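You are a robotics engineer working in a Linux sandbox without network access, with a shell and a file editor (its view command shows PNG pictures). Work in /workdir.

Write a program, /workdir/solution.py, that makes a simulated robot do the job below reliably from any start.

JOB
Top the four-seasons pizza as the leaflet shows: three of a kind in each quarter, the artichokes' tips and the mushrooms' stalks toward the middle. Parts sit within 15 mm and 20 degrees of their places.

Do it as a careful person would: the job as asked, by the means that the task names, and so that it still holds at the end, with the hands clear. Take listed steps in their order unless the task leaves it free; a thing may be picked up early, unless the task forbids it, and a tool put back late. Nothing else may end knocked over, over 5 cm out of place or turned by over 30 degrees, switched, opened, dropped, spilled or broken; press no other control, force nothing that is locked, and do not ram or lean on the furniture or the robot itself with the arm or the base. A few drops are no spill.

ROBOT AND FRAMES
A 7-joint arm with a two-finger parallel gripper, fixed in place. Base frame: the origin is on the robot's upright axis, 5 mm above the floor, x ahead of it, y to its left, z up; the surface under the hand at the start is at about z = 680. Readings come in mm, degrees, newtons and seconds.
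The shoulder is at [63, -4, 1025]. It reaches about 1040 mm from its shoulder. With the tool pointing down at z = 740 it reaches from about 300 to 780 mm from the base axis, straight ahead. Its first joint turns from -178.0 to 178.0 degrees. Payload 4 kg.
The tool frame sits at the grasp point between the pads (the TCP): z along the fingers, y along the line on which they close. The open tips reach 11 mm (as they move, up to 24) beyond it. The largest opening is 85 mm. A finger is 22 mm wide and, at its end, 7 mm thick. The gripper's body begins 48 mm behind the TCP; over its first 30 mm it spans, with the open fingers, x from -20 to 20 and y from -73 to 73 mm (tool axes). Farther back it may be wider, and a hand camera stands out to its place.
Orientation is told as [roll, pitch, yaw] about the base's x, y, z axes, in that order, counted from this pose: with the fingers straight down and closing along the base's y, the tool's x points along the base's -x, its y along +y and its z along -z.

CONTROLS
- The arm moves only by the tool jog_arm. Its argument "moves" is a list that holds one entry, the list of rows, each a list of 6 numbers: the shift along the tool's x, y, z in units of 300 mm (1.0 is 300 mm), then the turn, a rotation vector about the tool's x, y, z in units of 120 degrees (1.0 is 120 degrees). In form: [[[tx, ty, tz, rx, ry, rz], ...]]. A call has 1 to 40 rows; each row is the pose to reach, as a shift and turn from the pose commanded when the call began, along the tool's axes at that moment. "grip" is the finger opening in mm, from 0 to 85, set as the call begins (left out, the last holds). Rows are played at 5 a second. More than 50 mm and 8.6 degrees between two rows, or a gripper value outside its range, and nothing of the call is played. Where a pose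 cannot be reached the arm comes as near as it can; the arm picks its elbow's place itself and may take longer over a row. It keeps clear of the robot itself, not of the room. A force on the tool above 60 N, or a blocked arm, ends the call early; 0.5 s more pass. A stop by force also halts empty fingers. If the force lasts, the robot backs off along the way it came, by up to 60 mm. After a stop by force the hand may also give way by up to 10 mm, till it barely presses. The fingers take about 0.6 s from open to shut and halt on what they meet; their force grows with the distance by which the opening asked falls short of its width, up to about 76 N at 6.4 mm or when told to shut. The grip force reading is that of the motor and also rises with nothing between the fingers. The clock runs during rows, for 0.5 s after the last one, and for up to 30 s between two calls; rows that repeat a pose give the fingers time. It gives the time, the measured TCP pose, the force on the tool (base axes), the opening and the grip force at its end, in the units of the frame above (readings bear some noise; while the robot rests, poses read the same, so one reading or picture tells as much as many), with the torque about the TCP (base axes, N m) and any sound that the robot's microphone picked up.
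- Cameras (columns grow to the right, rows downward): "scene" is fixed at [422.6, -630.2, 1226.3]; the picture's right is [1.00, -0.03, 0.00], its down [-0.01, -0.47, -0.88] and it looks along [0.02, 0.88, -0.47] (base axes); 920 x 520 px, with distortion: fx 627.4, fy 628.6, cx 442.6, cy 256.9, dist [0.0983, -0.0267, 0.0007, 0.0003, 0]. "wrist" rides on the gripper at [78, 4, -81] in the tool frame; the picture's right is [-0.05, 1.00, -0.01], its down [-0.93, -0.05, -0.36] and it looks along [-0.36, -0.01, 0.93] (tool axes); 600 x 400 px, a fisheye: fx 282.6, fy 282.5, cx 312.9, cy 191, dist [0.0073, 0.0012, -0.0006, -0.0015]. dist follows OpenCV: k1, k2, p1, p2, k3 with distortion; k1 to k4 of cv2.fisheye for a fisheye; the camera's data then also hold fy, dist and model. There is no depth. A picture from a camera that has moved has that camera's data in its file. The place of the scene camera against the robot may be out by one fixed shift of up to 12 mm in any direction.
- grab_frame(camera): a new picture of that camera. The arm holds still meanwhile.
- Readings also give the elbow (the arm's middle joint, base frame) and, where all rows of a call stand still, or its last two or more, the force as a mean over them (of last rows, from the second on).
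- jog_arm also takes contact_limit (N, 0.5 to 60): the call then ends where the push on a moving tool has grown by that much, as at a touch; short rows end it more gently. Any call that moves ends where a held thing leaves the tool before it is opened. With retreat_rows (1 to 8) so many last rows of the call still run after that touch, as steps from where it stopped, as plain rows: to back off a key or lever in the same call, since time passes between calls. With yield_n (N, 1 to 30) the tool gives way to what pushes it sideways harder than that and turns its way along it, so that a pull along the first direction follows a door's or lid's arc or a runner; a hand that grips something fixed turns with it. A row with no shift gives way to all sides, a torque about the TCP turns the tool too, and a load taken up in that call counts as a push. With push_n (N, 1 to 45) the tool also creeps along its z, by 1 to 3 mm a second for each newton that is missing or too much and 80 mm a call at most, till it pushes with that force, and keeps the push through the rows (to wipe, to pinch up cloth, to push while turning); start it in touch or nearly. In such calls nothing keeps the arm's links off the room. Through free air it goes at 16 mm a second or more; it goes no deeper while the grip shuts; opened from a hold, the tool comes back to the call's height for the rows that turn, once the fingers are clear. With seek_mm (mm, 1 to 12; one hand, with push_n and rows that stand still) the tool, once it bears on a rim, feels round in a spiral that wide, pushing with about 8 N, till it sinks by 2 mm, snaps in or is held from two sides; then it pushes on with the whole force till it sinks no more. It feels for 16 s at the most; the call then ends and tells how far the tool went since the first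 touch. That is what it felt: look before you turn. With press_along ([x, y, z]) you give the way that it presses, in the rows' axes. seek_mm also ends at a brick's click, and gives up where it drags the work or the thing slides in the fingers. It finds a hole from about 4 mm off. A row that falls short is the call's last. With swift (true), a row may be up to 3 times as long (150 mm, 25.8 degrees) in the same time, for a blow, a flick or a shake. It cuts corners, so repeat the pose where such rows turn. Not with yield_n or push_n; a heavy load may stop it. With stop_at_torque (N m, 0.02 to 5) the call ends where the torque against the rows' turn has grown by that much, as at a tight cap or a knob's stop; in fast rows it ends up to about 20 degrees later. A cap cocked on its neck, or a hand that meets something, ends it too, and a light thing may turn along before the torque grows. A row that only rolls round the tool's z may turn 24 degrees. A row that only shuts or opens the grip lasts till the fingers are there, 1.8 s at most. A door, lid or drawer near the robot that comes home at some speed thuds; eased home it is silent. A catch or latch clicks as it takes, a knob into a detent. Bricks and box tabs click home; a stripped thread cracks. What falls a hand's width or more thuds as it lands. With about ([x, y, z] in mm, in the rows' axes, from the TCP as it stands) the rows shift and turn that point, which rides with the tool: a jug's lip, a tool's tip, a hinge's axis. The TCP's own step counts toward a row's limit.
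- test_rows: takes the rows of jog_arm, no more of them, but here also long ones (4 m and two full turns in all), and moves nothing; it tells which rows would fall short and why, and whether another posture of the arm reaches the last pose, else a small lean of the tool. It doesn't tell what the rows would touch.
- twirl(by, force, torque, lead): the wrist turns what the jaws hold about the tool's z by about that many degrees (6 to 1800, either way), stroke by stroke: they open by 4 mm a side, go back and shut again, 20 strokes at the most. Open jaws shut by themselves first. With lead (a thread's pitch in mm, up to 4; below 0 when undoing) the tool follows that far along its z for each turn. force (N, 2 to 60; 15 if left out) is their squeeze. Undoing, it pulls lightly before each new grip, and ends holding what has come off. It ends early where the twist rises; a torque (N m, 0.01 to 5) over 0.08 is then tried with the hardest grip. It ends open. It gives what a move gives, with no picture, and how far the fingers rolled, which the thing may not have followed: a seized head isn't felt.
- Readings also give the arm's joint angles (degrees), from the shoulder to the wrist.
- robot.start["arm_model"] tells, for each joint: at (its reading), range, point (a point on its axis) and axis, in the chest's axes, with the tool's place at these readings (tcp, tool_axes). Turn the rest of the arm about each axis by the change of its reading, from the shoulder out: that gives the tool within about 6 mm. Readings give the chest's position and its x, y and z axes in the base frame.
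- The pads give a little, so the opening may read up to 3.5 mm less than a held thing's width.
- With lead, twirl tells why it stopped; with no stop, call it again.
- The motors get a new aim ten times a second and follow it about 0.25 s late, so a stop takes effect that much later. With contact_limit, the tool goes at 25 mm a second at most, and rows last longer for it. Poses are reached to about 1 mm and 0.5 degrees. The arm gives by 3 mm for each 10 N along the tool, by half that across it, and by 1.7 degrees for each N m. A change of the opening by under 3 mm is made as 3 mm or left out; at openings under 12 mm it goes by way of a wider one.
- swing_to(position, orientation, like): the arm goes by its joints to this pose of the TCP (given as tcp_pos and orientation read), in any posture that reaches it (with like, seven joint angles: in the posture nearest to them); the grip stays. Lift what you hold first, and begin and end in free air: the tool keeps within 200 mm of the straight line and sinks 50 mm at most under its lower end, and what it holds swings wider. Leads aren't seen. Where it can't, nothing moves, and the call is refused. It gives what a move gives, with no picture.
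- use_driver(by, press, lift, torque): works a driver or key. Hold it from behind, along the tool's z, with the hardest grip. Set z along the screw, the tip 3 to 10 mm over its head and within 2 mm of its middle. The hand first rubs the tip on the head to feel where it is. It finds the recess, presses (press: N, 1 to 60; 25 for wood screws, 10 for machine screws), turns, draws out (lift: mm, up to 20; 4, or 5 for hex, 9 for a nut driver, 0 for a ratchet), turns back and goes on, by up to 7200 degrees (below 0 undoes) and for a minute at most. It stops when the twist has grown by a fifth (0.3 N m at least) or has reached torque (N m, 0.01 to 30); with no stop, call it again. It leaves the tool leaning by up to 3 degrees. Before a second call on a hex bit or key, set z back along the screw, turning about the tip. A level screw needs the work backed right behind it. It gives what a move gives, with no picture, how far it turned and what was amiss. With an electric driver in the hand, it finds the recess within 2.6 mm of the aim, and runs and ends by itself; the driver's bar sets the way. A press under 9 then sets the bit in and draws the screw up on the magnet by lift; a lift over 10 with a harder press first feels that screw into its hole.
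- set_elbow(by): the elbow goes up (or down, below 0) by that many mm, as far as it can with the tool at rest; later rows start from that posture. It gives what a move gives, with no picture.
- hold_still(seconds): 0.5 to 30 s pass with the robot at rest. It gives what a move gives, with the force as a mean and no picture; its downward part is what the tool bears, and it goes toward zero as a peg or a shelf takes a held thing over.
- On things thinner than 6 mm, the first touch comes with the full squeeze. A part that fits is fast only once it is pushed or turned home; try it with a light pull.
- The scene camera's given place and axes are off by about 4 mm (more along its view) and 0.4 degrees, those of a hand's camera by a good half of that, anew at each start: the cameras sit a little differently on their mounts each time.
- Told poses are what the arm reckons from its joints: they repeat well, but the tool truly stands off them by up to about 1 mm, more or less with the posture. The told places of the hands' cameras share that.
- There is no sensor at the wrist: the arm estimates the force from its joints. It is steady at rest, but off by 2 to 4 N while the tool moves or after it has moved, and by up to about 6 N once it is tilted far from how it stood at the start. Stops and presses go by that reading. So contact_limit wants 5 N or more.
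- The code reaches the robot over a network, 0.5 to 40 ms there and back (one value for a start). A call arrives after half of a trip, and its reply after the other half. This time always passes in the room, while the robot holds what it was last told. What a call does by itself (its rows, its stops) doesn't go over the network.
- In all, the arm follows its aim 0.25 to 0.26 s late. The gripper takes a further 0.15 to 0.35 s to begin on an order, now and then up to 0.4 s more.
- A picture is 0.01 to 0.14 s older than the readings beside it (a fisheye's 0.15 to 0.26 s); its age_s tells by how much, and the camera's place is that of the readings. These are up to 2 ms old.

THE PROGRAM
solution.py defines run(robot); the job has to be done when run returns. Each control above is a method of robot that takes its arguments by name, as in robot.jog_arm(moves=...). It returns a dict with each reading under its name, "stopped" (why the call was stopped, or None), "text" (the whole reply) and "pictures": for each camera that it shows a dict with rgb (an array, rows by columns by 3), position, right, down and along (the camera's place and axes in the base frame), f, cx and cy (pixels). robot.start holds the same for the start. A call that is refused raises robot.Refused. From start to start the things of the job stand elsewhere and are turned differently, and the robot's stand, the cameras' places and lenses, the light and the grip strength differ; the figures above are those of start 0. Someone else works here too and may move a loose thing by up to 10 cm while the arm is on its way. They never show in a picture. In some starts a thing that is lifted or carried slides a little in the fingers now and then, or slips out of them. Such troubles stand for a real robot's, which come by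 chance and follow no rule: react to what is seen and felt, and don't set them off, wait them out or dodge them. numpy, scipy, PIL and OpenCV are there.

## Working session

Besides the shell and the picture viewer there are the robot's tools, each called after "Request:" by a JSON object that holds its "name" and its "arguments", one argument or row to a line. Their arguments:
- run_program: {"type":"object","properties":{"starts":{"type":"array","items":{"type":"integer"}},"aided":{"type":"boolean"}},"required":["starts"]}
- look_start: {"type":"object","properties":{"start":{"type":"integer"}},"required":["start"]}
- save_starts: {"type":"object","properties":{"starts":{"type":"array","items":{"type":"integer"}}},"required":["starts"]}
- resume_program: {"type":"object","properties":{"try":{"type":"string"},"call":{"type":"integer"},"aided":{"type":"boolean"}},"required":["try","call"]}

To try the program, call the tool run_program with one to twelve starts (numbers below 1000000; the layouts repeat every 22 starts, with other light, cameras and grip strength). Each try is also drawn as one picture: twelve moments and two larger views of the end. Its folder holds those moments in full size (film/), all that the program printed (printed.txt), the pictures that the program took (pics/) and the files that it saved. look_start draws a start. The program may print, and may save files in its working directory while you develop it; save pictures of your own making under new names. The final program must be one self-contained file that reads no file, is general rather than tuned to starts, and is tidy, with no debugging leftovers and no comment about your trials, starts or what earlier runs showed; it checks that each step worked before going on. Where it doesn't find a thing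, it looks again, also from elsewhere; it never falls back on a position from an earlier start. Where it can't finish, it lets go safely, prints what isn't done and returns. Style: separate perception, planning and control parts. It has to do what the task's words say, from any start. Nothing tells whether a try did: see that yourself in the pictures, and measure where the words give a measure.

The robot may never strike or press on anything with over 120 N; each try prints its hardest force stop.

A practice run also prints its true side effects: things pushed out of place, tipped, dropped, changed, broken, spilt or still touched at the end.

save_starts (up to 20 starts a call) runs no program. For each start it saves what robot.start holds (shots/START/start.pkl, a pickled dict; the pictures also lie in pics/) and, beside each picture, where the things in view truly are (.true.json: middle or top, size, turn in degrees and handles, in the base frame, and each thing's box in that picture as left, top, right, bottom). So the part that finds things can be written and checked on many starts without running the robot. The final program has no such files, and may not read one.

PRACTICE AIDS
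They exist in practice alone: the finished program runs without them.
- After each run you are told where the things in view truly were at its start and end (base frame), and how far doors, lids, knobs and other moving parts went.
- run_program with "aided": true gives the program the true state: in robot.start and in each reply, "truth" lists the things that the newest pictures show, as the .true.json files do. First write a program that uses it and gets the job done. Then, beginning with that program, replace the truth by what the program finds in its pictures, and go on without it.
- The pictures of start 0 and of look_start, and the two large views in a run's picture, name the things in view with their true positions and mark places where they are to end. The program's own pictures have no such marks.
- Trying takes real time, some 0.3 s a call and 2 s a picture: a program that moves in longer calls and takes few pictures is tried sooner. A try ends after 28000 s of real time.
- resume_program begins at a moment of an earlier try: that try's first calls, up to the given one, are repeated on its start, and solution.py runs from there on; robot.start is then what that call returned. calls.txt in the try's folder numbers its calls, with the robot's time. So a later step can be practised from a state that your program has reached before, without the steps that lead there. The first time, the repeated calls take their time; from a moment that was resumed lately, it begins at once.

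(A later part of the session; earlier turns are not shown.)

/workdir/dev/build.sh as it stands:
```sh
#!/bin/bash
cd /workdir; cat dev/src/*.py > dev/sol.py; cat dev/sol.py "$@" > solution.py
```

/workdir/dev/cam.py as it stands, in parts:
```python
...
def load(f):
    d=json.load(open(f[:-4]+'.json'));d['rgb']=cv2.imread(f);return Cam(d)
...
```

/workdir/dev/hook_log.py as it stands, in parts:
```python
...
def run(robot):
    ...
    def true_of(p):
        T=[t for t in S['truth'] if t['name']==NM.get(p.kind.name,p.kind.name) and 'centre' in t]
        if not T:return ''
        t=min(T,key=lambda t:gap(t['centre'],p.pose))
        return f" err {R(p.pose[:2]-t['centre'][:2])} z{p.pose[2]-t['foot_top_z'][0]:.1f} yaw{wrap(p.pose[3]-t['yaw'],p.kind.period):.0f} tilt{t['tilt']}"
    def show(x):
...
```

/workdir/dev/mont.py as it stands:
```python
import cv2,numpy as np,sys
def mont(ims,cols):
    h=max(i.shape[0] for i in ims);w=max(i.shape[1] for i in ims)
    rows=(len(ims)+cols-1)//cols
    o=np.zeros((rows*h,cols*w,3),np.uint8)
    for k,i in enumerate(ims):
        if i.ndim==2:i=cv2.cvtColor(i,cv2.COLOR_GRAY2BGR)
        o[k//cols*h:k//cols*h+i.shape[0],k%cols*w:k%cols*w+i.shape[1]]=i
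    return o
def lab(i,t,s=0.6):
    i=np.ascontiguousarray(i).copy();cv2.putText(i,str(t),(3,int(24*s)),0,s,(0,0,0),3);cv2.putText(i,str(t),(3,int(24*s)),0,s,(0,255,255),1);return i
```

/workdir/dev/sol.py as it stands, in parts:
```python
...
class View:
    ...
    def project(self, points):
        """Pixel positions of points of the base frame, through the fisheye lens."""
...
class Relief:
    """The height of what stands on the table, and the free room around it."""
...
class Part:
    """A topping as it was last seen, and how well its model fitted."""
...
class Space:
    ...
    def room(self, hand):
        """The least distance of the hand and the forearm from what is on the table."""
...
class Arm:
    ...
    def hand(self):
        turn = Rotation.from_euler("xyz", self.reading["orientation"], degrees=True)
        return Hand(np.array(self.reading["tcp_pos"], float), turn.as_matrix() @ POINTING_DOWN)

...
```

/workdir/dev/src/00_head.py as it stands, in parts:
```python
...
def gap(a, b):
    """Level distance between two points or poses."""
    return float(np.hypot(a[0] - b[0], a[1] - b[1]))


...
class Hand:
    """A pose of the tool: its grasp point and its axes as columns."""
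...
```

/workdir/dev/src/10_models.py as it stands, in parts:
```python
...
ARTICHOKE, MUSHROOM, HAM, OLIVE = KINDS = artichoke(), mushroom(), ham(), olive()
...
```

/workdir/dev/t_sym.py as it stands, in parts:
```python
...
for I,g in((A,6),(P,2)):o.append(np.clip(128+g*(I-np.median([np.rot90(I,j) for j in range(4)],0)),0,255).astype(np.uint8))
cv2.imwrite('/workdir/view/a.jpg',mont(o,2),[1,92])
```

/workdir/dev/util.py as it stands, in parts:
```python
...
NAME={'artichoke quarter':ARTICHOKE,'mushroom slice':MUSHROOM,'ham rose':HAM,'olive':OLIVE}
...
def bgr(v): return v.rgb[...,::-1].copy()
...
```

```bash
cd /workdir
tail -1 runs/009_start0/log.txt runs/009_start8/log.txt 2>/dev/null || tail -qn1 runs/009_start*/log.txt; sed -n '1,8p;44,125p' runs/009_start0/log.txt | cut -c1-200
```

```text
END 690
END 1742
    t2/3 at [383.5, 284.6, 991.4] y0 l0 off 0.2 0.0 w85.0/85.1 g0.2 F[0.3, 0.0, 0.5] j[33, 20, -10, 92, 3, 67, 135]  
    t5/4 at [555.0, 258.0, 991.2] y-55 l12 off 0.8 0.2 w85.0/85.1 g0.0 F[-2.6, -0.7, 1.5] j[20, 38, 0, 62, -11, 82, 106]  
    t6/7 at [490.5, 348.1, 991.0] y-55 l12 off 0.5 0.1 w85.0/85.1 g0.0 F[-0.7, -0.3, 1.6] j[30, 36, -2, 67, -11, 77, 94]  
  mount_error[2] 0.2s [1.16, 2.03, -1.22]
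  measure_pizza[2] 3.7s [485.58, 319.65, 693.57, -0.13, 0.86, 0.95, 0.0, 0.0]; 0.8096051145503084
    t13/16 at [205.6, 618.3, 1046.8] y-31 l12 off 0.2 0.3 w85.0/85.1 g0.1 F[-0.7, -0.6, 2.0] j[68, 47, -8, 36, -4, 93, 74]  
    t15/18 at [242.5, 609.7, 1047.1] y-32 l12 off 0.5 0.1 w85.0/85.1 g0.1 F[-2.0, -0.7, 1.7] j[65, 48, -8, 34, -5, 95, 76]  
    t16/20 at [275.9, 572.2, 1047.0] y-34 l12 off 0.4 0.2 w85.0/85.1 g0.0 F[-1.3, -0.7, 2.5] j[59, 43, -9, 43, -5, 91, 79]  
  find_parts[40] 28.2s oliv [625.4, -108.0, 680.5, 116.2] [0.86, 0.95, 0.0, 0.0] s0.92 err [-0.6, -1.0] z0.5 yaw2 tilt0; oliv [836.8, 165.0, 678.7, 30.8] [0.86, 0.95, 0.0, 0.0] s0.92 err [-1.2, -1.0] 
    t104/145 at [457.3, 268.0, 877.7] y-66 l0 off 0.6 0.1 w85.0/85.1 g0.1 F[-2.5, -0.8, 1.3] j[41, 33, 11, 94, -7, 53, 87]  
    t106/147 at [530.8, 300.4, 877.5] y-66 l0 off 0.5 0.1 w85.0/85.1 g0.1 F[-1.2, -2.3, 0.7] j[39, 42, 12, 76, -9, 62, 88]  
  measure_pizza[42] 3.7s [485.45, 320.14, 691.67, -0.02, 0.87, 0.95, 0.0, 0.0]; 0.8192380402687794
  find_drawing[42] 2.8s [770.3, 367.53, 738.86, -52.87, 0.33, 0.33, -20.3, 26.82]
    t114/160 at [763.1, 265.4, 822.8] y-41 l20 off 0.6 0.1 w85.0/85.1 g0.0 F[-0.8, -0.5, 0.9] j[18, 59, 1, 53, -10, 48, 126]  
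    t116/162 at [761.8, 279.5, 825.9] y-41 l20 off 0.4 0.1 w85.0/85.1 g0.0 F[-0.8, -1.0, 0.7] j[19, 59, 1, 52, -9, 49, 124]  
  read_drawing[44] 0.6s artichoke; mushroom; ham rose; olive; ; 0.879289589884523
FILL artichoke [32.0, 32.0]
    t120/166 at [203.5, 601.3, 788.3] y-12 l0 off 0.8 0.2 w85.0/85.1 g0.0 F[-0.6, 0.3, 0.6] j[77, 56, 2, 64, -2, 59, 93]  
    t122/169 at [220.8, 679.0, 789.0] y-12 l0 off 0.5 0.2 w85.0/85.1 g0.1 F[-3.0, -0.8, 3.0] j[77, 69, 2, 34, -2, 76, 92]  
  measure_part[46] 0.8s arti [166.1, 657.2, 685.4, 183.2] [0.86, 0.87, 0.0, 0.0] s0.75 err [1.1, -0.8] z5.4 yaw0 tilt0
  plan_transfer[46] 0.0s [270.0, 0.0, 38.5, 0.0, 12.8]
    t125/172 at [168.3, 657.8, 739.2] y3 l0 off 0.5 0.2 w38.5/38.4 g0.1 F[-2.5, 0.8, 2.2] j[80, 66, 0, 50, 0, 63, 103]  
  track[47] 0.0s arti [166.0, 657.9, 685.4, 183.0] [0.86, 0.87, 0.0, 0.0] s0.68 err [1.0, -0.1] z5.4 yaw-0 tilt0
    t128/175 at [168.4, 658.4, 711.1] y3 l0 off 0.6 0.2 w38.5/38.4 g0.1 F[-1.8, 0.9, 0.8] j[80, 69, 0, 50, 0, 60, 102]  
  track[48] 0.0s arti [168.6, 657.5, 685.4, 187.8] [0.86, 0.87, 0.0, 0.0] s0.62 err [3.6, -0.5] z5.4 yaw5 tilt0
    t130/178 at [168.4, 658.4, 711.3] y3 l0 off 0.5 0.2 w22.5/24.3 g16.9 F[-1.9, 0.8, 0.9] j[80, 69, 0, 50, 0, 60, 102]  
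    t135/184 at [513.8, 292.6, 745.5] y-50 l0 off 0.3 0.2 w22.5/24.3 g17.3 F[-1.0, 0.6, 2.2] j[38, 51, 9, 86, -10, 42, 105]  
  pose_in_hand[49] 0.1s arti [512.3, 292.9, 719.6, 133.2] [0.86, 0.87, 0.05, -0.22] s0.65 err [1.3, -2.1] z5.6 yaw3 tilt0
  pizza_in_place[49] 0.0s True
    t137/188 at [515.4, 292.2, 722.2] y-48 l0 off 3.9 0.2 w22.5/24.3 g16.7 F[-0.2, 0.9, 3.8] j[37, 54, 8, 86, -10, 40, 107] STOP stopped in row 7: the force on the tool changed by as much as was asked
    t138/190 at [515.0, 292.0, 723.4] y-48 l0 off 0.5 0.0 w22.5/24.3 g17.2 F[-0.9, 0.7, 2.3] j[37, 53, 8, 86, -10, 40, 107]  
    t140/191 at [515.0, 292.0, 723.4] y-48 l0 off 0.5 0.0 w32.3/32.3 g0.1 F[-1.0, 0.6, 2.4] j[37, 53, 8, 86, -10, 40, 107]  
    t142/193 at [515.0, 291.8, 755.8] y-48 l0 off 0.6 0.0 w32.3/32.3 g0.1 F[-1.8, -0.7, 0.6] j[37, 50, 8, 86, -9, 44, 106]  
  track[50] 0.1s arti [515.0, 291.2, 691.7, 132.5] [0.86, 0.87, 0.01, 0.14] s0.73 err [2.0, -2.8] z0.7 yaw1 tilt0
FILL artichoke [32.0, 80.0]
    t145/196 at [384.5, 646.2, 778.1] y-110 l8 off 1.8 0.3 w32.3/32.3 g0.2 F[-0.6, 0.0, 0.9] j[72, 67, 26, 45, -26, 63, 17]  
    t147/198 at [459.7, 618.3, 780.7] y-110 l8 off 1.2 0.4 w32.3/32.3 g0.0 F[-3.5, -1.3, 0.7] j[64, 69, 25, 39, -25, 66, 22]  
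  measure_part[52] 0.7s arti [453.0, 690.8, 688.4, 9.0] [0.86, 0.95, 0.0, 0.0] s0.70 err [-1.0, 0.8] z8.4 yaw-1 tilt0
  plan_transfer[52] 0.0s [270.0, 26.0, 38.3, 0.0, 11.5]
    t151/202 at [444.8, 689.3, 744.1] y-171 l26 off 1.5 0.2 w38.3/38.4 g0.1 F[-1.9, -0.7, 1.4] j[78, 81, 47, 28, -26, 63, -55]  
  track[53] 0.0s arti [455.5, 690.8, 688.4, 7.7] [0.86, 0.95, 0.0, 0.0] s0.62 err [1.5, 0.8] z8.4 yaw-2 tilt0
    t154/205 at [447.3, 689.6, 716.4] y-172 l26 off 1.3 0.1 w38.3/38.4 g0.0 F[-0.9, -0.7, 1.0] j[77, 84, 47, 25, -26, 63, -58]  
  track[54] 0.0s arti [453.9, 690.8, 688.4, 11.2] [0.86, 0.95, 0.0, 0.0] s0.57 err [-0.1, 0.8] z8.4 yaw1 tilt0
    t156/209 at [448.1, 690.1, 716.7] y-172 l26 off 0.5 0.2 w22.3/22.4 g0.0 F[-2.0, -0.7, 1.4] j[77, 84, 47, 26, -26, 62, -58] STOP stopped in row 4: the held thing left the tool; the commanded pose i
    t157/210 at [448.1, 690.1, 716.7] y-172 l26 off 0.0 0.0 w19.3/19.2 g0.0 F[-1.9, -0.7, 1.2] j[77, 84, 47, 26, -26, 62, -58]  
    t159/211 at [448.0, 690.1, 716.7] y-172 l26 off 0.1 0.0 w38.3/38.4 g0.1 F[-1.9, -0.7, 1.2] j[77, 84, 47, 26, -26, 62, -58]  
PRINT artichoke: the fingers closed on nothing
    t160/212 at [448.3, 690.0, 748.4] y-172 l26 off 0.4 0.0 w38.3/38.4 g0.1 F[-1.5, -0.8, 1.0] j[78, 81, 47, 26, -25, 64, -57]  
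    t163/214 at [380.3, 685.7, 784.2] y-143 l8 off 0.2 0.3 w38.3/38.4 g0.0 F[-1.4, 1.1, 0.8] j[71, 74, 31, 27, -31, 74, -19]  
    t165/216 at [428.8, 622.2, 780.0] y-143 l8 off 0.4 0.3 w38.3/38.4 g0.1 F[-2.2, 0.6, 1.1] j[69, 67, 31, 45, -32, 65, -8]  
  measure_part[56] 0.8s arti [451.2, 699.1, 702.0, -15.9] [0.91, 0.94, 0.0, 0.0] s0.10 err [-30.8, 59.1] z22.0 yaw-71 tilt0
    t168/220 at [343.0, 597.4, 844.6] y-112 l16 off 0.5 0.2 w38.3/38.4 g0.0 F[-0.4, -0.2, -0.6] j[78, 48, 25, 75, -25, 44, 20]  
    t169/222 at [445.6, 555.4, 848.5] y-112 l16 off 0.7 0.2 w38.3/38.4 g0.0 F[-3.1, 0.2, 1.7] j[65, 50, 23, 71, -27, 47, 31]  
    t171/224 at [483.9, 654.2, 878.4] y-112 l16 off 0.5 0.2 w38.3/38.4 g0.1 F[-2.1, -1.4, 0.4] j[62, 65, 24, 30, -25, 70, 18]  
    t173/226 at [382.3, 695.2, 874.8] y-112 l16 off 0.6 0.2 w38.3/38.4 g0.0 F[-0.4, 0.0, -0.3] j[73, 62, 27, 38, -25, 66, 11]  
  find_parts[60] 2.6s arti [480.5, 640.3, 685.6, 55.7] [0.87, 0.95, 0.0, 0.0] s0.69 err [-1.5, 0.3] z5.6 yaw1 tilt0
PRINT artichoke: it wasn't where it had been seen
    t178/232 at [408.8, 610.2, 777.8] y-121 l8 off 0.3 0.3 w38.3/38.4 g0.1 F[-0.8, -1.3, 2.1] j[69, 63, 25, 53, -26, 59, 12]  
    t179/234 at [477.5, 569.4, 777.9] y-121 l8 off 0.6 0.2 w38.3/38.4 g0.1 F[-1.0, -0.1, 1.3] j[62, 64, 25, 51, -27, 60, 19]  
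  measure_part[62] 0.9s arti [480.6, 640.1, 686.7, 54.7] [0.87, 0.95, 0.0, 0.0] s0.69 err [-1.4, 0.1] z6.7 yaw-0 tilt0
  plan_transfer[62] 0.1s [270.0, 18.0, 38.5, 0.0, 12.0]
    t182/238 at [477.2, 635.8, 742.7] y-126 l18 off 0.4 0.3 w38.5/38.4 g0.0 F[-1.4, -0.6, 1.1] j[66, 68, 25, 52, -30, 46, 12]  
  track[63] 0.0s arti [480.9, 639.3, 686.7, 53.6] [0.87, 0.95, 0.0, 0.0] s0.67 err [-1.1, -0.7] z6.7 yaw-1 tilt0
    t185/241 at [477.6, 634.8, 715.1] y-126 l18 off 0.4 0.2 w38.5/38.4 g0.0 F[-1.3, -0.8, 3.0] j[66, 70, 24, 52, -30, 43, 11]  
  track[64] 0.0s arti [481.2, 639.6, 686.7, 53.6] [0.87, 0.95, 0.0, 0.0] s0.52 err [-0.8, -0.4] z6.7 yaw-1 tilt0
PRINT artichoke: it wasn't between the fingers
    t187/243 at [477.8, 635.3, 746.9] y-126 l18 off 0.3 0.2 w38.5/38.4 g0.1 F[-1.1, -0.8, 2.4] j[66, 68, 25, 52, -29, 46, 11]  
    t189/244 at [407.2, 615.9, 780.0] y-127 l8 off 0.4 0.3 w38.5/38.4 g0.0 F[-0.4, 0.0, 1.2] j[70, 64, 27, 51, -27, 61, 5]  
    t191/247 at [471.7, 568.1, 778.9] y-127 l8 off 0.3 0.2 w38.5/38.4 g0.0 F[0.0, -0.3, 0.8] j[63, 63, 26, 53, -28, 60, 13]  
  measure_part[66] 0.8s arti [480.3, 639.8, 687.3, 54.5] [0.86, 0.9, 0.0, 0.0] s0.70 err [-1.7, -0.2] z7.3 yaw-1 tilt0
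  plan_transfer[66] 0.0s [270.0, 18.0, 38.3, 0.0, 10.2]
    t193/251 at [477.0, 635.3, 743.6] y-126 l18 off 0.4 0.2 w38.3/38.4 g0.2 F[-1.3, -0.5, 2.3] j[66, 68, 25, 52, -30, 46, 12]  
  track[67] 0.0s arti [481.5, 639.6, 687.3, 55.1] [0.86, 0.9, 0.0, 0.0] s0.66 err [-0.5, -0.4] z7.3 yaw0 tilt0
    t196/254 at [478.1, 635.5, 715.7] y-125 l18 off 0.5 0.3 w38.3/38.4 g0.0 F[-1.0, 0.7, 1.5] j[65, 70, 24, 51, -30, 43, 13]  
  track[68] 0.0s arti [481.3, 639.6, 687.3, 54.4] [0.86, 0.9, 0.0, 0.0] s0.54 err [-0.7, -0.4] z7.3 yaw-1 tilt0
PRINT artichoke: it wasn't between the fingers
    t198/256 at [478.5, 635.4, 747.3] y-125 l18 off 0.2 0.3 w38.3/38.4 g0.0 F[-1.8, 0.3, 0.8] j[66, 68, 25, 51, -31, 46, 13]  
    t200/258 at [408.0, 614.7, 780.2] y-125 l8 off 0.3 0.3 w38.3/38.4 g0.1 F[0.6, 0.2, 0.9] j[70, 64, 26, 51, -27, 60, 7]  
    t202/260 at [473.9, 568.3, 779.5] y-125 l8 off 0.4 0.3 w38.3/38.4 g0.0 F[-1.8, -1.2, -0.3] j[63, 64, 27, 52, -28, 60, 15]  
  measure_part[70] 0.8s arti [480.9, 639.9, 686.9, 54.8] [0.86, 0.92, 0.0, 0.0] s0.70 err [-1.1, -0.1] z6.9 yaw-0 tilt0
  plan_transfer[70] 0.0s [270.0, 18.0, 38.4, 0.0, 10.4]
    t205/264 at [477.9, 635.8, 742.7] y-125 l18 off 0.4 0.2 w38.4/38.4 g0.1 F[-2.7, -0.4, 1.8] j[66, 68, 25, 51, -30, 46, 13]  
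  track[71] 0.0s arti [481.2, 639.6, 686.9, 55.3] [0.86, 0.92, 0.0, 0.0] s0.68 err [-0.8, -0.4] z6.9 yaw0 tilt0
    t208/267 at [478.1, 635.2, 714.7] y-125 l18 off 0.4 0.1 w38.4/38.4 g0.1 F[0.0, 0.2, 2.3] j[65, 70, 24, 51, -31, 44, 14]  
  track[72] 0.0s arti [483.3, 642.4, 686.9, 52.2] [0.86, 0.92, 0.0, 0.0] s0.57 err [1.3, 2.4] z6.9 yaw-3 tilt0
    t210/269 at [478.1, 635.2, 714.8] y-125 l18 off 0.3 0.1 w22.4/24.3 g11.3 F[0.0, 0.2, 2.5] j[65, 70, 24, 51, -31, 44, 14]  
    t215/275 at [563.2, 288.8, 747.6] y-19 l18 off 0.4 0.1 w22.4/24.3 g11.0 F[-2.9, 0.8, 1.9] j[20, 64, -6, 56, -6, 72, 139]  
  pose_in_hand[73] 0.1s arti [558.6, 290.2, 719.7, 160.6] [0.86, 0.92, -0.09, 0.03] s0.51 err [0.6, -0.8] z6.7 yaw-0 tilt0
  pizza_in_place[73] 0.0s True
    t217/280 at [564.3, 289.9, 725.6] y-19 l18 off 5.4 0.0 w22.4/24.3 g11.3 F[-1.6, 0.6, 2.5] j[21, 66, -5, 56, -7, 70, 140] STOP stopped in row 8: the force on the tool changed by as much as was aske
```

View /workdir/runs/009_start0/film.png

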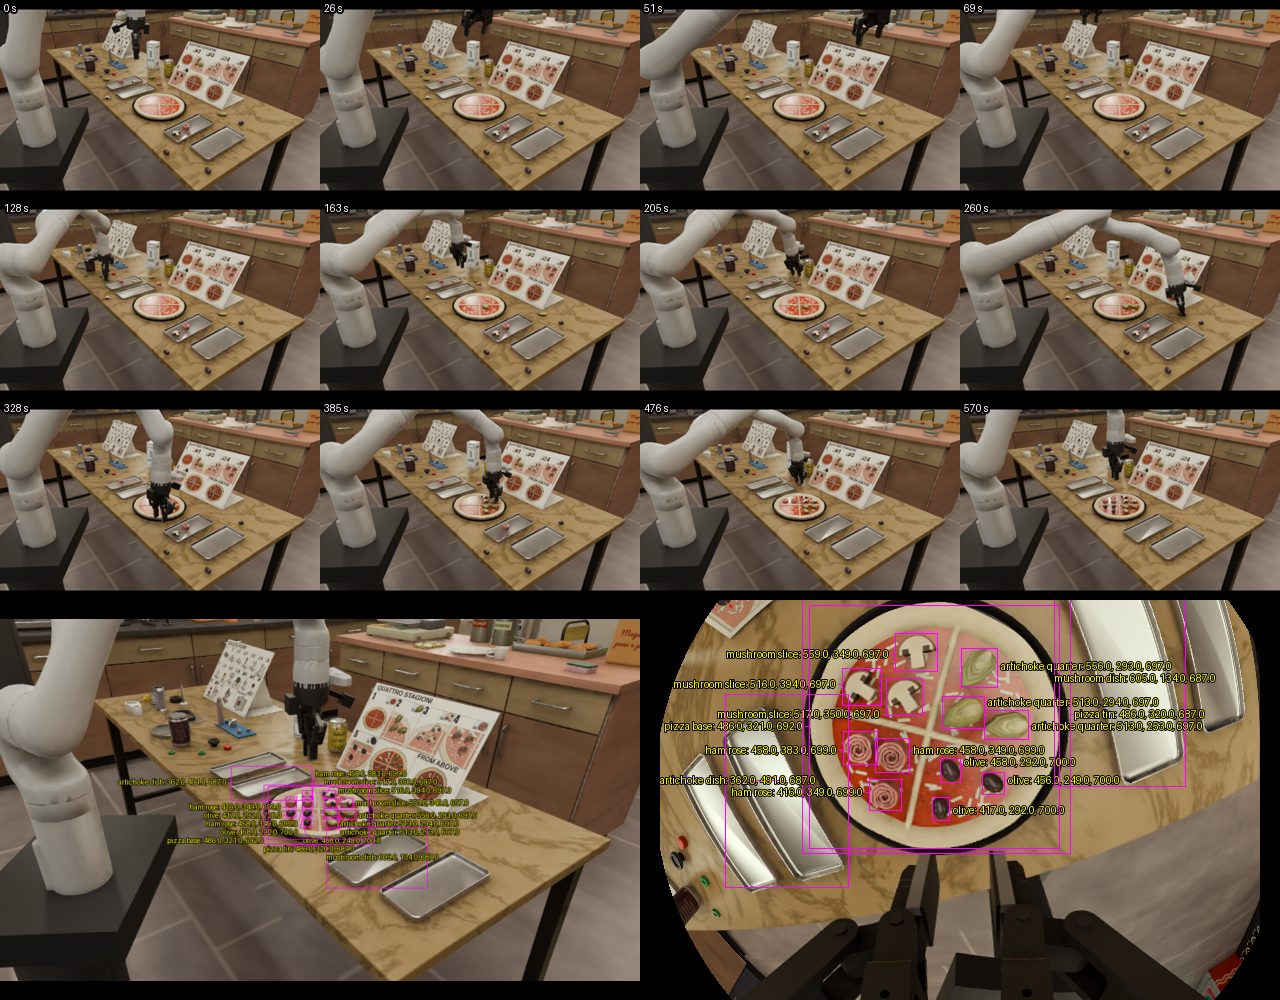

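```bash
cd /workdir && cat > dev/brief.sh <<'E'
#!/bin/bash
grep -E "^ *(measure_|track|pose_in|plan_|pizza_in.*False|PRINT|FILL|mount|read_|quarter)|STOP" $1/log.txt | sed -E 's/ [0-9.]+s / /; s/, 0.0, 0.0\]/]/; s/ tilt0//; s/ j\[[^]]*\]//; s/stopped in //; s/measure_part/mp/; s/pose_in_hand/pih/; s/plan_transfer/plan/; s/^ +//; s/,//g' | cut -c1-${2:-125}
E
chmod +x dev/brief.sh; dev/brief.sh runs/009_start0 | sed -n '42,200p' | grep -E "^(mp|pih|t[0-9]|measure)" | sed -E 's/\[[-0-9. ]+\] \[/[/'; echo; dev/brief.sh runs/009_start8 | head -130 | grep -vE "^track.*(arti|mush)"
```

```text
pih[79] arti [0.85 0.86 0.15 -0.17] s0.52 err [3.4 -3.3] z5.2 yaw16
t242/307 at [557.9 291.7 720.9] y158 l0 off 2.9 0.2 w22.0/24.3 g13.4 F[-0.6 -1.3 3.9] STOP row 8: the force on the tool chang
mp[82] arti [0.88 1.05] s0.72 err [-0.2 0.9] z1.7 yaw0
pih[85] arti [0.88 1.05 4.75 1.83] s0.72 err [0.3 -2.0] z9.9 yaw0
mp[88] mush [0.87 1.05] s0.80 err [0.4 0.5] z-0.3 yaw0 tilt1
pih[91] mush [0.87 1.05 -4.17 4.25] s0.74 err [-4.9 -4.2] z-7.3 yaw-2 tilt1
mp[94] mush [0.86 0.98] s0.80 err [-0.6 -0.1] z1.4 yaw-0 tilt1
pih[97] mush [0.86 0.98 -4.48 1.59] s0.75 err [-3.7 -6.9] z-8.0 yaw0 tilt1
mp[100] mush [0.87 1.01] s0.80 err [-0.2 1.1] z-0.1 yaw0 tilt1
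pih[103] mush [0.87 1.01 1.48 5.36] s0.73 err [-7.4 3.3] z-7.8 yaw1 tilt1
mp[106] mush [0.89 0.93] s0.80 err [0.4 0.2] z2.3 yaw-0 tilt1
pih[109] mush [0.89 0.93 -1.72 4.45] s0.75 err [-8.1 -2.2] z-7.8 yaw3 tilt1
mp[112] mush [0.88 0.89] s0.80 err [0.0 0.4] z2.1 yaw0 tilt1
pih[115] mush [0.88 0.89 -1.39 3.48] s0.71 err [-5.5 -0.9] z-4.2 yaw-1 tilt1
mp[118] ham  [0.85 0.88] s0.76 err [-0.7 0.8] z1.8 yaw1
pih[121] ham  [0.85 0.88 -4.81 -1.08] s0.51 err [0.7 -7.5] z-4.7 yaw10
mp[124] ham  [0.84 1.01] s0.77 err [-0.4 0.8] z1.1 yaw3
pih[127] ham  [0.84 1.01 -1.05 7.5] s0.55 err [-9.5 -0.4] z-8.0 yaw2
mp[130] ham  [0.84 0.95] s0.74 err [-0.0 0.5] z1.8 yaw4
pih[133] ham  [0.84 0.95 -0.0 0.0] s0.41 err [-1.3 -1.2] z1.9 yaw-1
t458/556 at [416.7 349.2 722.4] y-21 l0 off 0.9 0.0 w25.0/25.0 g6.4 F[-2.7 0.9 5.1] STOP row 9: the force on the tool changed
mp[136] ham  [0.86 0.92] s0.77 err [-0.6 -0.0] z1.7 yaw8
pih[139] ham  [0.86 0.92 8.8 2.12] s0.63 err [-1.6 9.4] z-9.4 yaw5
mp[142] oliv [0.86 0.94] s0.92 err [0.3 -0.5] z0.7 yaw-3
pih[145] oliv [0.86 0.94 0.07 0.21] s0.79 err [0.4 0.5] z0.8 yaw-0
mp[148] oliv [0.87 1.0] s0.93 err [-0.6 1.2] z-1.9 yaw-2
pih[151] oliv [0.87 1.0 -0.13 -0.05] s0.74 err [1.4 0.5] z-2.0 yaw-3
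mp[154] oliv [0.86 0.88] s0.93 err [1.2 -0.9] z0.6 yaw-3
pih[157] oliv [0.86 0.88 0.03 -0.1] s0.80 err [-0.8 0.0] z0.9 yaw-3
measure_pizza[486.62 321.83 696.94 -0.12 0.85 0.95]; 0.7717729207865274

mount_error[2] [-0.62 0.46 0.25]
measure_pizza[2] [514.0 292.06 698.72 68.96 0.91 0.95]; 0.7635806224041449
measure_pizza[42] [514.68 292.61 698.02 -20.89 0.92 0.95]; 0.7898833124145994
read_drawing[44] artichoke; mushroom; ham rose; olive; ; 0.8601694548313928
FILL artichoke [32.0 32.0]
mp[46] arti [504.4 575.6 692.5 237.4] [0.96 0.97] s0.68 err [1.4 2.6] z6.5 yaw0
plan[46] [90.0 10.0 41.1 0.0 3.6]
pih[49] arti [548.2 308.2 722.0 -157.1] [0.96 0.97 -7.46 16.25] s0.64 err [-0.8 0.2] z2.0 yaw-2
FILL artichoke [32.0 80.0]
mp[52] arti [358.3 474.5 696.9 97.5] [0.94 0.89] s0.72 err [0.3 0.5] z7.9 yaw-0
plan[52] [90.0 0.0 35.6 0.0 5.0]
pih[55] arti [566.7 350.0 724.6 -133.5] [0.94 0.89 -18.2 17.56] s0.59 err [0.7 1.0] z5.6 yaw-0
mp[58] arti [565.7 348.0 704.9 -131.6] [0.91 0.88] s0.74 err [0.7 1.0] z6.9 yaw0
plan[58] [90.0 0.0 39.7]
pih[61] arti [569.6 352.2 727.9 -136.5] [0.91 0.88 -15.55 15.39] s0.59 err [2.6 2.2] z8.9 yaw-3
mp[64] arti [565.2 348.6 705.0 -129.3] [0.9 0.86] s0.73 err [1.2 0.6] z7.0 yaw-0
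plan[64] [90.0 0.0 39.6]
pih[67] arti [569.3 352.9 728.0 -132.2] [0.9 0.86 -8.32 7.73] s0.59 err [2.3 2.9] z9.0 yaw1
t213/280 at [564.9 347.8 729.0] y-133 l11 off 4.1 0.1 w23.6/25.5 g7.6 F[-0.6 -1.3 1.4] STOP row 7: the force on the tool chan
FILL artichoke [80.0 32.0]
mp[70] arti [406.0 530.3 694.8 255.8] [0.93 0.94] s0.66 err [0.0 2.3] z5.8 yaw-0
plan[70] [132.0 0.0 44.8 0.0 31.7]
pih[73] arti [593.5 292.1 725.9 -167.5] [0.93 0.94 0.28 -0.01] s0.57 err [1.5 0.1] z4.9 yaw5
t238/309 at [596.1 293.1 729.0] y-149 l0 off 4.0 0.3 w28.3/30.3 g10.5 F[-0.1 -0.9 3.6] STOP row 9: the force on the tool chan
FILL mushroom [-32.0 32.0]
mp[76] mush [483.0 8.0 688.2 223.4] [0.93 0.89] s0.75 err [0.0 0.0] z3.2 yaw-1 tilt1
plan[76] [270.0 0.0 50.4 0.0 3.2]
pih[79] mush [498.5 331.1 725.3 -66.7] [0.93 0.89] s0.66 err [0.5 0.1] z2.3 yaw-1 tilt1
t265/338 at [496.6 332.4 726.4] y115 l0 off 0.9 0.0 w32.4/31.5 g5.7 F[-0.9 -1.0 0.5] STOP row 8: the force on the tool change
FILL mushroom [-80.0 32.0]
mp[82] mush [771.9 202.6 687.7 94.7] [0.92 0.97] s0.75 err [-0.1 0.6] z2.7 yaw-0 tilt1
plan[82] [308.0 -10.0 45.8 0.0 9.8]
pih[85] mush [456.1 346.4 726.3 -43.6] [0.92 0.97 -0.09 0.11] s0.65 err [0.1 0.4] z2.3 yaw-1 tilt1
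FILL mushroom [-32.0 80.0]
mp[88] mush [694.3 139.9 691.7 146.4] [0.94 0.89] s0.74 err [0.3 -0.1] z2.7 yaw0 tilt1
plan[88] [270.0 0.0 50.8 0.0 2.8]
pih[91] mush [514.0 378.2 720.1 -87.9] [0.94 0.89 1.15 -0.16] s0.72 err [1.0 5.2] z-3.9 yaw0 tilt1
FILL ham rose [-32.0 -32.0]
mp[94] ham  [167.7 639.2 689.2 -5.7] [0.9 0.92] s0.67 err [0.7 0.2] z3.2 yaw1
plan[94] [45.0 0.0 44.2 0.0 4.9]
track[95] ham  [167.8 639.1 689.2 -8.2] [0.9 0.92] s0.60 err [0.8 0.1] z3.2 yaw-1
track[96] ham  [167.3 638.8 689.2 -6.6] [0.9 0.92] s0.59 err [0.3 -0.2] z3.2 yaw0
pih[97] ham  [477.0 275.1 726.4 27.0] [0.9 0.92 -0.18 0.08] s0.44 err [-0.0 -0.9] z3.4 yaw4
track[98] ham  [478.4 274.6 698.0 18.1] [0.9 0.92 -0.13 -0.05] s0.56 err [1.4 -1.4] z0.0 yaw-5
FILL ham rose [-32.0 -80.0]
mp[100] ham  [379.3 629.1 693.4 209.4] [0.89 0.91] s0.64 err [-0.7 0.1] z4.4 yaw2
plan[100] [105.0 0.0 43.9 0.0 4.0]
track[101] ham  [379.6 629.5 693.4 209.3] [0.89 0.91] s0.56 err [-0.4 0.5] z4.4 yaw2
track[102] ham  [379.6 629.4 693.4 209.8] [0.89 0.91] s0.57 err [-0.4 0.4] z4.4 yaw3
pih[103] ham  [460.3 234.7 725.9 47.4] [0.89 0.91 0.04 -0.14] s0.38 err [0.3 -0.3] z3.9 yaw2
track[104] ham  [461.5 236.8 698.0 47.4] [0.89 0.91 0.18 -0.09] s0.59 err [1.5 1.8] z0.0 yaw2
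FILL ham rose [-80.0 -32.0]
mp[106] ham  [843.9 147.9 689.2 19.7] [0.9 0.98] s0.52 err [-1.1 -0.1] z3.2 yaw3
PRINT ham rose: it wasn't where it had been seen
mp[112] ham  [843.7 148.0 688.8 19.5] [0.9 1.02] s0.50 err [-1.3 0.0] z2.8 yaw2
PRINT ham rose: it wasn't where it had been seen
mp[156] ham  [172.9 799.6 686.9 -2.8] [0.9 0.74] s0.22 err [-304.1 523.6] z-11.1 yaw-26
PRINT ham rose: it wasn't where it had been seen
mp[200] ham  [173.5 800.3 682.6 110.2] [0.93 0.81] s0.28 err [-303.5 524.3] z-15.4 yaw87
PRINT ham rose: it wasn't where it had been seen
FILL olive [32.0 -32.0]
mp[244] oliv [696.7 -141.2 688.5 127.8] [0.89 0.94] s0.87 err [-0.3 -0.2] z2.5 yaw-1
plan[244] [270.0 0.0 31.7 0.0 1.6]
track[245] oliv [697.0 -140.9 688.5 127.6] [0.89 0.94] s0.86 err [-0.0 0.1] z2.5 yaw-1
track[246] oliv [695.8 -140.8 688.5 126.2] [0.89 0.94] s0.80 err [-1.2 0.2] z2.5 yaw-3
pih[247] oliv [529.8 255.0 725.8 113.9] [0.89 0.94 0.09 0.04] s0.80 err [-1.2 1.0] z2.8 yaw-1
track[248] oliv [531.5 254.0 698.0 111.9] [0.89 0.94 0.13 -0.05] s0.75 err [-0.5 0.0] z0.0 yaw-3
FILL olive [80.0 -32.0]
mp[250] oliv [894.3 24.2 688.0 93.7] [0.88 1.02] s0.90 err [-0.7 0.2] z2.0 yaw-2
plan[250] [180.0 34.0 38.6 0.0 66.2]
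track[251] oliv [894.1 24.5 688.0 93.7] [0.88 1.02] s0.90 err [-0.9 0.5] z2.0 yaw-2
track[252] oliv [894.5 24.2 688.0 94.8] [0.88 1.02] s0.89 err [-0.5 0.2] z2.0 yaw-1
pih[253] oliv [571.4 239.9 725.8 142.0] [0.88 1.02 0.32 0.04] s0.78 err [-1.6 0.9] z1.8 yaw3
track[254] oliv [572.2 239.0 698.0 132.5] [0.88 1.02 0.32 0.01] s0.83 err [-0.8 -0.0] z0.0 yaw-3
FILL olive [32.0 -80.0]
mp[256] oliv [102.1 598.3 686.6 10.6] [0.89 1.01] s0.87 err [-0.9 0.3] z0.6 yaw-1
plan[256] [90.0 0.0 31.8 0.0 4.4]
track[257] oliv [102.5 598.5 686.6 11.3] [0.89 1.01] s0.86 err [-0.5 0.5] z0.6 yaw-1
track[258] oliv [102.3 598.4 686.6 11.8] [0.89 1.01] s0.86 err [-0.7 0.4] z0.6 yaw-0
PRINT olive: the fingers closed on nothing
mp[260] oliv [101.7 598.5 686.7 12.1] [0.88 1.13] s0.87 err [-1.3 0.5] z0.7 yaw0
plan[260] [270.0 0.0 31.5 0.0 2.5]
track[261] oliv [103.3 598.6 686.7 11.8] [0.88 1.13] s0.79 err [0.3 0.6] z0.7 yaw-0
track[262] oliv [103.9 598.9 686.7 17.5] [0.88 1.13] s0.71 err [0.9 0.9] z0.7 yaw6
t820/1001 at [103.0 599.0 714.8] y-168 l0 off 0.7 0.3 w15.6/15.9 g0.0 F[-0.9 0.3 2.1] STOP row 4: the held thing left the too
PRINT olive: the fingers closed on nothing
mp[264] oliv [102.0 598.7 682.7 14.7] [0.84 1.11] s0.73 err [-1.0 -0.3] z-3.3 yaw3
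plan[264] [90.0 0.0 30.8 0.0 1.5]
track[265] oliv [103.3 598.0 682.7 8.9] [0.84 1.11] s0.76 err [0.3 -1.0] z-3.3 yaw-3
track[266] oliv [103.3 598.1 682.7 8.3] [0.84 1.11] s0.76 err [0.3 -0.9] z-3.3 yaw-4
PRINT olive: the fingers closed on nothing
mp[268] oliv [102.6 598.7 685.2 10.5] [0.77 1.03] s0.78 err [-0.4 -0.3] z-0.8 yaw-2
plan[268] [270.0 0.0 29.4 0.0 0.8]
track[269] oliv [102.3 599.1 685.2 8.7] [0.77 1.03] s0.73 err [-0.7 0.1] z-0.8 yaw-3
track[270] oliv [101.6 598.8 685.2 14.1] [0.77 1.03] s0.67 err [-1.4 -0.2] z-0.8 yaw2
pih[271] oliv [466.7 305.1 727.7 91.4] [0.77 1.03 0.2 -0.01] s0.60 err [-0.3 -0.9] z-0.3 yaw2
track[272] oliv [477.7 296.7 698.0 133.5] [0.77 1.03 0.18 -0.51] s0.52 err [26.7 -5.3] z4.0 yaw-70 tilt83
mp[274] oliv [468.7 289.4 697.1 9.5] [0.75 0.92] s0.21 err [17.7 -12.6] z3.1 yaw-13 tilt83
PRINT olive: it wasn't where it had been seen
mp[280] oliv [451.0 303.0 693.7 33.0] [0.91 1.13] s0.76 err [0.0 1.0] z-0.3 yaw10 tilt83
plan[280] [270.0 0.0 23.7 0.0 63.4]
track[281] oliv [452.0 303.6 693.7 23.5] [0.91 1.13] s0.71 err [1.0 1.6] z-0.3 yaw1 tilt83
t894/1083 at [451.6 304.5 730.4] y-157 l0 off 8.3 0.3 w23.7/23.7 g0.1 F[-1.8 -0.1 1.9] STOP row 6: the force on the tool chan
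PRINT olive: a finger met something beside it
mp[283] oliv [451.4 303.8 695.6 21.4] [0.9 1.06] s0.73 err [0.4 1.8] z1.6 yaw-2 tilt83
plan[283] [180.0 0.0 39.1 180.0 60.4]
```

```bash
cd /workdir && grep -n -A60 "measure_part\[256\]" runs/009_start8/log.txt | grep -E " t[0-9]" | cut -c1-120 | head -30; echo; grep -A1 -E "track\[(246|252)\]" runs/009_start8/log.txt | grep " t[0-9]" | cut -c1-120;  grep -A1 -E "track\[(144|150|156)\]" runs/009_start0/log.txt | grep " t[0-9]"| cut -c1-120
cat >> dev/util.py <<'E'
KN={k.name:k for k in KINDS}
def events(run):
    f=open(glob.glob(f'/workdir/runs/{run}/ev.pkl')[0],'rb');V={};E=[]
    def rv(x):
        if isinstance(x,tuple) and x and isinstance(x[0],str):
            if x[0]=='view':return V.get(x[1])
            if x[0]=='part':return Part(KN[x[1]],x[2],x[3])
            if x[0]=='hand':return Hand(x[1],x[2])
            if x[0]=='kind':return KN[x[1]]
        return [rv(y) for y in x] if isinstance(x,list) else x
    while 1:
        try:n,a,r=pickle.load(f)
        except Exception:break
        if n=='look':
            v=LazyView.__new__(LazyView);v.__dict__.update(r);v.hand=Hand(*r['hand']);v.id=a;V[a]=v
        elif n=='relief':
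            x=Relief.__new__(Relief);x.__dict__.update(a);x.room=x.room.astype(np.float32);E.append((n,None,x))
        else:E.append((n,rv(a),rv(r)))
    return V,E
class LazyView(View):
    @cached_property
    def rgb(self): return cv2.imdecode(self.png,1)
def tru(v,kind,p):
    T=[t for t in v.truth if NAME.get(t['name']) is kind]
    return min(T,key=lambda t:gap(t['centre'],p)) if T else None
def cut(v,p,h=60,k=2):
    c=np.round(v.project(np.asarray(p[:3],float))).astype(int);o=c-h
    return cv2.resize(cv2.warpAffine(bgr(v),np.array([[1.,0,-o[0]],[0,1,-o[1]]]),(2*h,2*h)),None,fx=k,fy=k,interpolation=2)
E
cd dev; python - <<'E'
from util import *
V,E=events('009_start8');o=[]
for i in (255,257,258,259,261,262,263,265,266,267,270,271,272,279,281):
    v=V[i];t=tru(v,OLIVE,v.hand.point);print(i,t['centre'],t['size'],t['foot_top_z'],{k:t[k] for k in t if k not in('name','centre','size','box','foot_top_z')});o.append(lab(cut(v,t['centre'],70),i))
cv2.imwrite('/workdir/view/a.jpg',mont(o,5),[1,92])
E
```

```text
417-    t800/982 at [125.5, 575.0, 775.4] y-56 l0 off 46.1 66.7 w31.8/32.1 g0.1 F[-2.2, -0.7, 0.0] j[53, 88, -95, 74, -9
419-    t800/983 at [125.5, 575.0, 775.6] y-56 l0 off 68.8 67.4 w31.8/32.1 g0.0 F[-2.2, -0.7, 0.1] j[53, 88, -95, 74, -9
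421-    t802/985 at [125.5, 575.0, 775.6] y-56 l0 off 0.0 0.0 w22.0/21.9 g0.1 F[-2.3, -0.7, 0.2] j[53, 88, -95, 74, -90,
422-    t804/986 at [125.5, 575.0, 775.6] y-56 l0 off 0.0 0.0 w19.0/19.2 g0.0 F[-2.3, -0.7, 0.1] j[53, 88, -95, 74, -90,
423-    t805/987 at [125.5, 575.0, 775.6] y-56 l0 off 0.0 0.0 w31.8/32.1 g0.0 F[-2.3, -0.7, 0.1] j[53, 88, -95, 74, -90,
425-    t807/988 at [125.4, 574.7, 807.1] y-56 l0 off 0.6 0.1 w31.8/32.1 g0.1 F[-2.9, -0.1, -0.6] j[54, 88, -102, 73, -8
426-    t808/989 at [77.3, 534.5, 782.9] y-54 l0 off 0.2 0.2 w31.8/32.1 g0.1 F[-0.1, -0.7, 0.5] j[54, 88, -97, 85, -91, 
427-    t810/991 at [119.1, 565.2, 783.2] y-54 l0 off 28.2 0.2 w31.8/32.1 g0.1 F[-0.7, 0.3, 0.0] j[53, 89, -99, 77, -88,
430-    t815/995 at [101.5, 598.3, 743.2] y-168 l0 off 0.3 0.2 w31.5/32.1 g0.0 F[-1.2, 0.1, 1.5] j[58, 92, -96, 70, -85,
432-    t818/998 at [103.0, 598.7, 715.7] y-168 l0 off 0.6 0.3 w31.5/32.1 g0.0 F[-1.4, 0.2, 1.5] j[57, 94, -95, 70, -84,
434-    t820/1001 at [103.0, 599.0, 714.8] y-168 l0 off 0.7 0.3 w15.6/15.9 g0.0 F[-0.9, 0.3, 2.1] j[57, 94, -94, 70, -84
435-    t821/1003 at [103.0, 599.0, 714.8] y-168 l0 off 0.0 0.0 w12.6/13.2 g1.2 F[-0.9, 0.2, 1.9] j[57, 94, -94, 70, -84
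436-    t823/1004 at [103.0, 599.0, 714.9] y-168 l0 off 0.1 0.0 w31.5/32.1 g0.1 F[-0.8, 0.2, 2.0] j[57, 94, -94, 70, -84
438-    t824/1005 at [102.8, 599.3, 746.8] y-168 l0 off 0.4 0.0 w31.5/32.1 g0.0 F[-0.4, -1.7, -0.7] j[58, 91, -95, 69, -
439-    t826/1006 at [56.1, 648.2, 783.2] y-168 l0 off 0.2 0.3 w31.5/32.1 g0.1 F[-0.4, -0.9, 0.3] j[68, 87, -96, 54, -88
440-    t828/1008 at [72.8, 569.7, 783.0] y-168 l0 off 0.3 0.1 w31.5/32.1 g0.0 F[-1.7, 0.1, -0.2] j[58, 88, -97, 77, -89
443-    t833/1012 at [91.3, 587.4, 767.3] y-54 l0 off 32.1 68.8 w30.8/32.1 g0.1 F[-0.6, -1.1, 0.2] j[58, 89, -97, 72, -8
445-    t833/1013 at [91.2, 587.4, 767.3] y-54 l0 off 58.3 63.1 w30.8/32.1 g0.0 F[-0.6, -1.1, 0.2] j[58, 89, -97, 72, -8
447-    t835/1015 at [91.2, 587.4, 767.3] y-54 l0 off 0.0 0.0 w20.2/20.1 g0.0 F[-0.6, -1.2, 0.3] j[58, 89, -97, 72, -88,
448-    t837/1016 at [91.2, 587.4, 767.3] y-54 l0 off 0.0 0.0 w17.2/17.1 g0.0 F[-0.5, -1.2, 0.3] j[58, 89, -97, 72, -88,
449-    t838/1020 at [91.2, 587.4, 767.3] y-54 l0 off 0.0 0.0 w30.8/31.2 g0.0 F[-0.5, -1.2, 0.3] j[58, 89, -97, 72, -88,
451-    t841/1021 at [90.2, 587.4, 799.4] y-54 l0 off 1.0 0.0 w30.8/31.2 g0.1 F[-0.7, -0.1, -0.2] j[58, 87, -98, 71, -89
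452-    t843/1023 at [76.7, 535.1, 779.4] y-55 l0 off 0.3 0.4 w30.8/31.2 g0.0 F[-0.3, 0.2, 0.9] j[54, 89, -98, 85, -89, 
453-    t844/1024 at [126.9, 570.2, 778.6] y-55 l0 off 18.5 0.4 w30.8/31.2 g0.1 F[-1.3, -2.1, 0.4] j[53, 89, -99, 76, -8
456-    t849/1028 at [102.1, 598.8, 742.5] y-170 l0 off 0.8 0.3 w29.4/31.2 g0.0 F[0.1, 0.1, 0.9] j[58, 92, -97, 69, -85,
458-    t852/1031 at [102.0, 599.4, 714.4] y-171 l0 off 0.7 0.1 w29.4/31.2 g0.1 F[-1.1, -1.0, 1.7] j[58, 95, -96, 69, -8
460-    t854/1034 at [102.0, 599.4, 714.6] y-171 l0 off 0.9 0.1 w13.5/13.5 g0.8 F[-1.0, -0.9, 2.0] j[58, 95, -96, 69, -8
461-    t856/1036 at [102.3, 598.6, 714.3] y-171 l0 off 0.7 0.1 w10.5/12.9 g9.7 F[-2.2, -1.1, 1.0] j[58, 95, -96, 70, -8
462-    t862/1043 at [303.2, 597.3, 759.3] y-83 l0 off 422.0 9.7 w10.5/12.9 g9.8 F[0.2, 1.5, 0.9] j[45, 90, -97, 56, -85
463-    t865/1046 at [466.6, 305.7, 756.8] y-92 l0 off 104.1 2.6 w10.5/12.9 g8.9 F[-2.2, 0.0, 0.0] j[1, 93, -99, 92, -86

    t754/934 at [695.4, -141.2, 716.2] y-52 l0 off 1.8 0.1 w15.7/17.1 g7.1 F[-1.3, -2.0, 0.8] j[-4, 67, 20, 56, -22, 59,
    t778/959 at [885.1, 24.0, 717.7] y-176 l34 off 1.0 0.3 w22.6/23.7 g4.2 F[0.6, -1.6, 1.9] j[14, 74, 36, 55, -66, 31, 
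    t507/610 at [625.1, -107.4, 709.0] y-67 l0 off 0.7 0.4 w15.2/16.6 g5.5 F[-0.8, -1.4, 2.6] j[-12, 58, -2, 78, 3, 43, 
    t529/637 at [834.2, 164.0, 708.8] y-150 l18 off 0.6 0.2 w15.3/16.6 g7.7 F[-2.8, -0.3, 2.0] j[14, 77, 19, 35, -30, 53
    t556/666 at [496.6, -19.7, 709.8] y136 l0 off 0.6 0.1 w15.1/16.6 g8.7 F[-1.7, -0.4, 3.2] j[18, 51, 32, 109, -48, 33,
255 [103.0, 598.0, 696.0] [26.0, 18.0, 20.0] [686.0, 706.0] {'yaw': 12.0, 'tilt': 0}
257 [103.0, 598.0, 696.0] [26.0, 18.0, 20.0] [686.0, 706.0] {'yaw': 12.0, 'tilt': 0}
258 [103.0, 598.0, 696.0] [26.0, 18.0, 20.0] [686.0, 706.0] {'yaw': 12.0, 'tilt': 0}
259 [103.0, 598.0, 696.0] [26.0, 18.0, 20.0] [686.0, 706.0] {'yaw': 12.0, 'tilt': 0}
261 [103.0, 598.0, 696.0] [26.0, 18.0, 20.0] [686.0, 706.0] {'yaw': 12.0, 'tilt': 0}
262 [103.0, 598.0, 696.0] [26.0, 18.0, 20.0] [686.0, 706.0] {'yaw': 12.0, 'tilt': 0}
263 [103.0, 599.0, 696.0] [26.0, 18.0, 20.0] [686.0, 706.0] {'yaw': 12.0, 'tilt': 0}
265 [103.0, 599.0, 696.0] [26.0, 18.0, 20.0] [686.0, 706.0] {'yaw': 12.0, 'tilt': 0}
266 [103.0, 599.0, 696.0] [26.0, 18.0, 20.0] [686.0, 706.0] {'yaw': 12.0, 'tilt': 0}
267 [103.0, 599.0, 696.0] [26.0, 18.0, 20.0] [686.0, 706.0] {'yaw': 12.0, 'tilt': 0}
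270 [103.0, 599.0, 696.0] [26.0, 18.0, 20.0] [686.0, 706.0] {'yaw': 12.0, 'tilt': 0}
271 [467.0, 306.0, 738.0] [26.0, 18.0, 20.0] [728.0, 748.0] {'yaw': 89.0, 'tilt': 0}
272 [451.0, 302.0, 705.0] [26.0, 18.0, 20.0] [694.0, 715.0] {'yaw': 23.0, 'tilt': 83}
279 [451.0, 302.0, 705.0] [26.0, 18.0, 20.0] [694.0, 715.0] {'yaw': 23.0, 'tilt': 83}
281 [451.0, 302.0, 705.0] [26.0, 18.0, 20.0] [694.0, 715.0] {'yaw': 23.0, 'tilt': 83}
```

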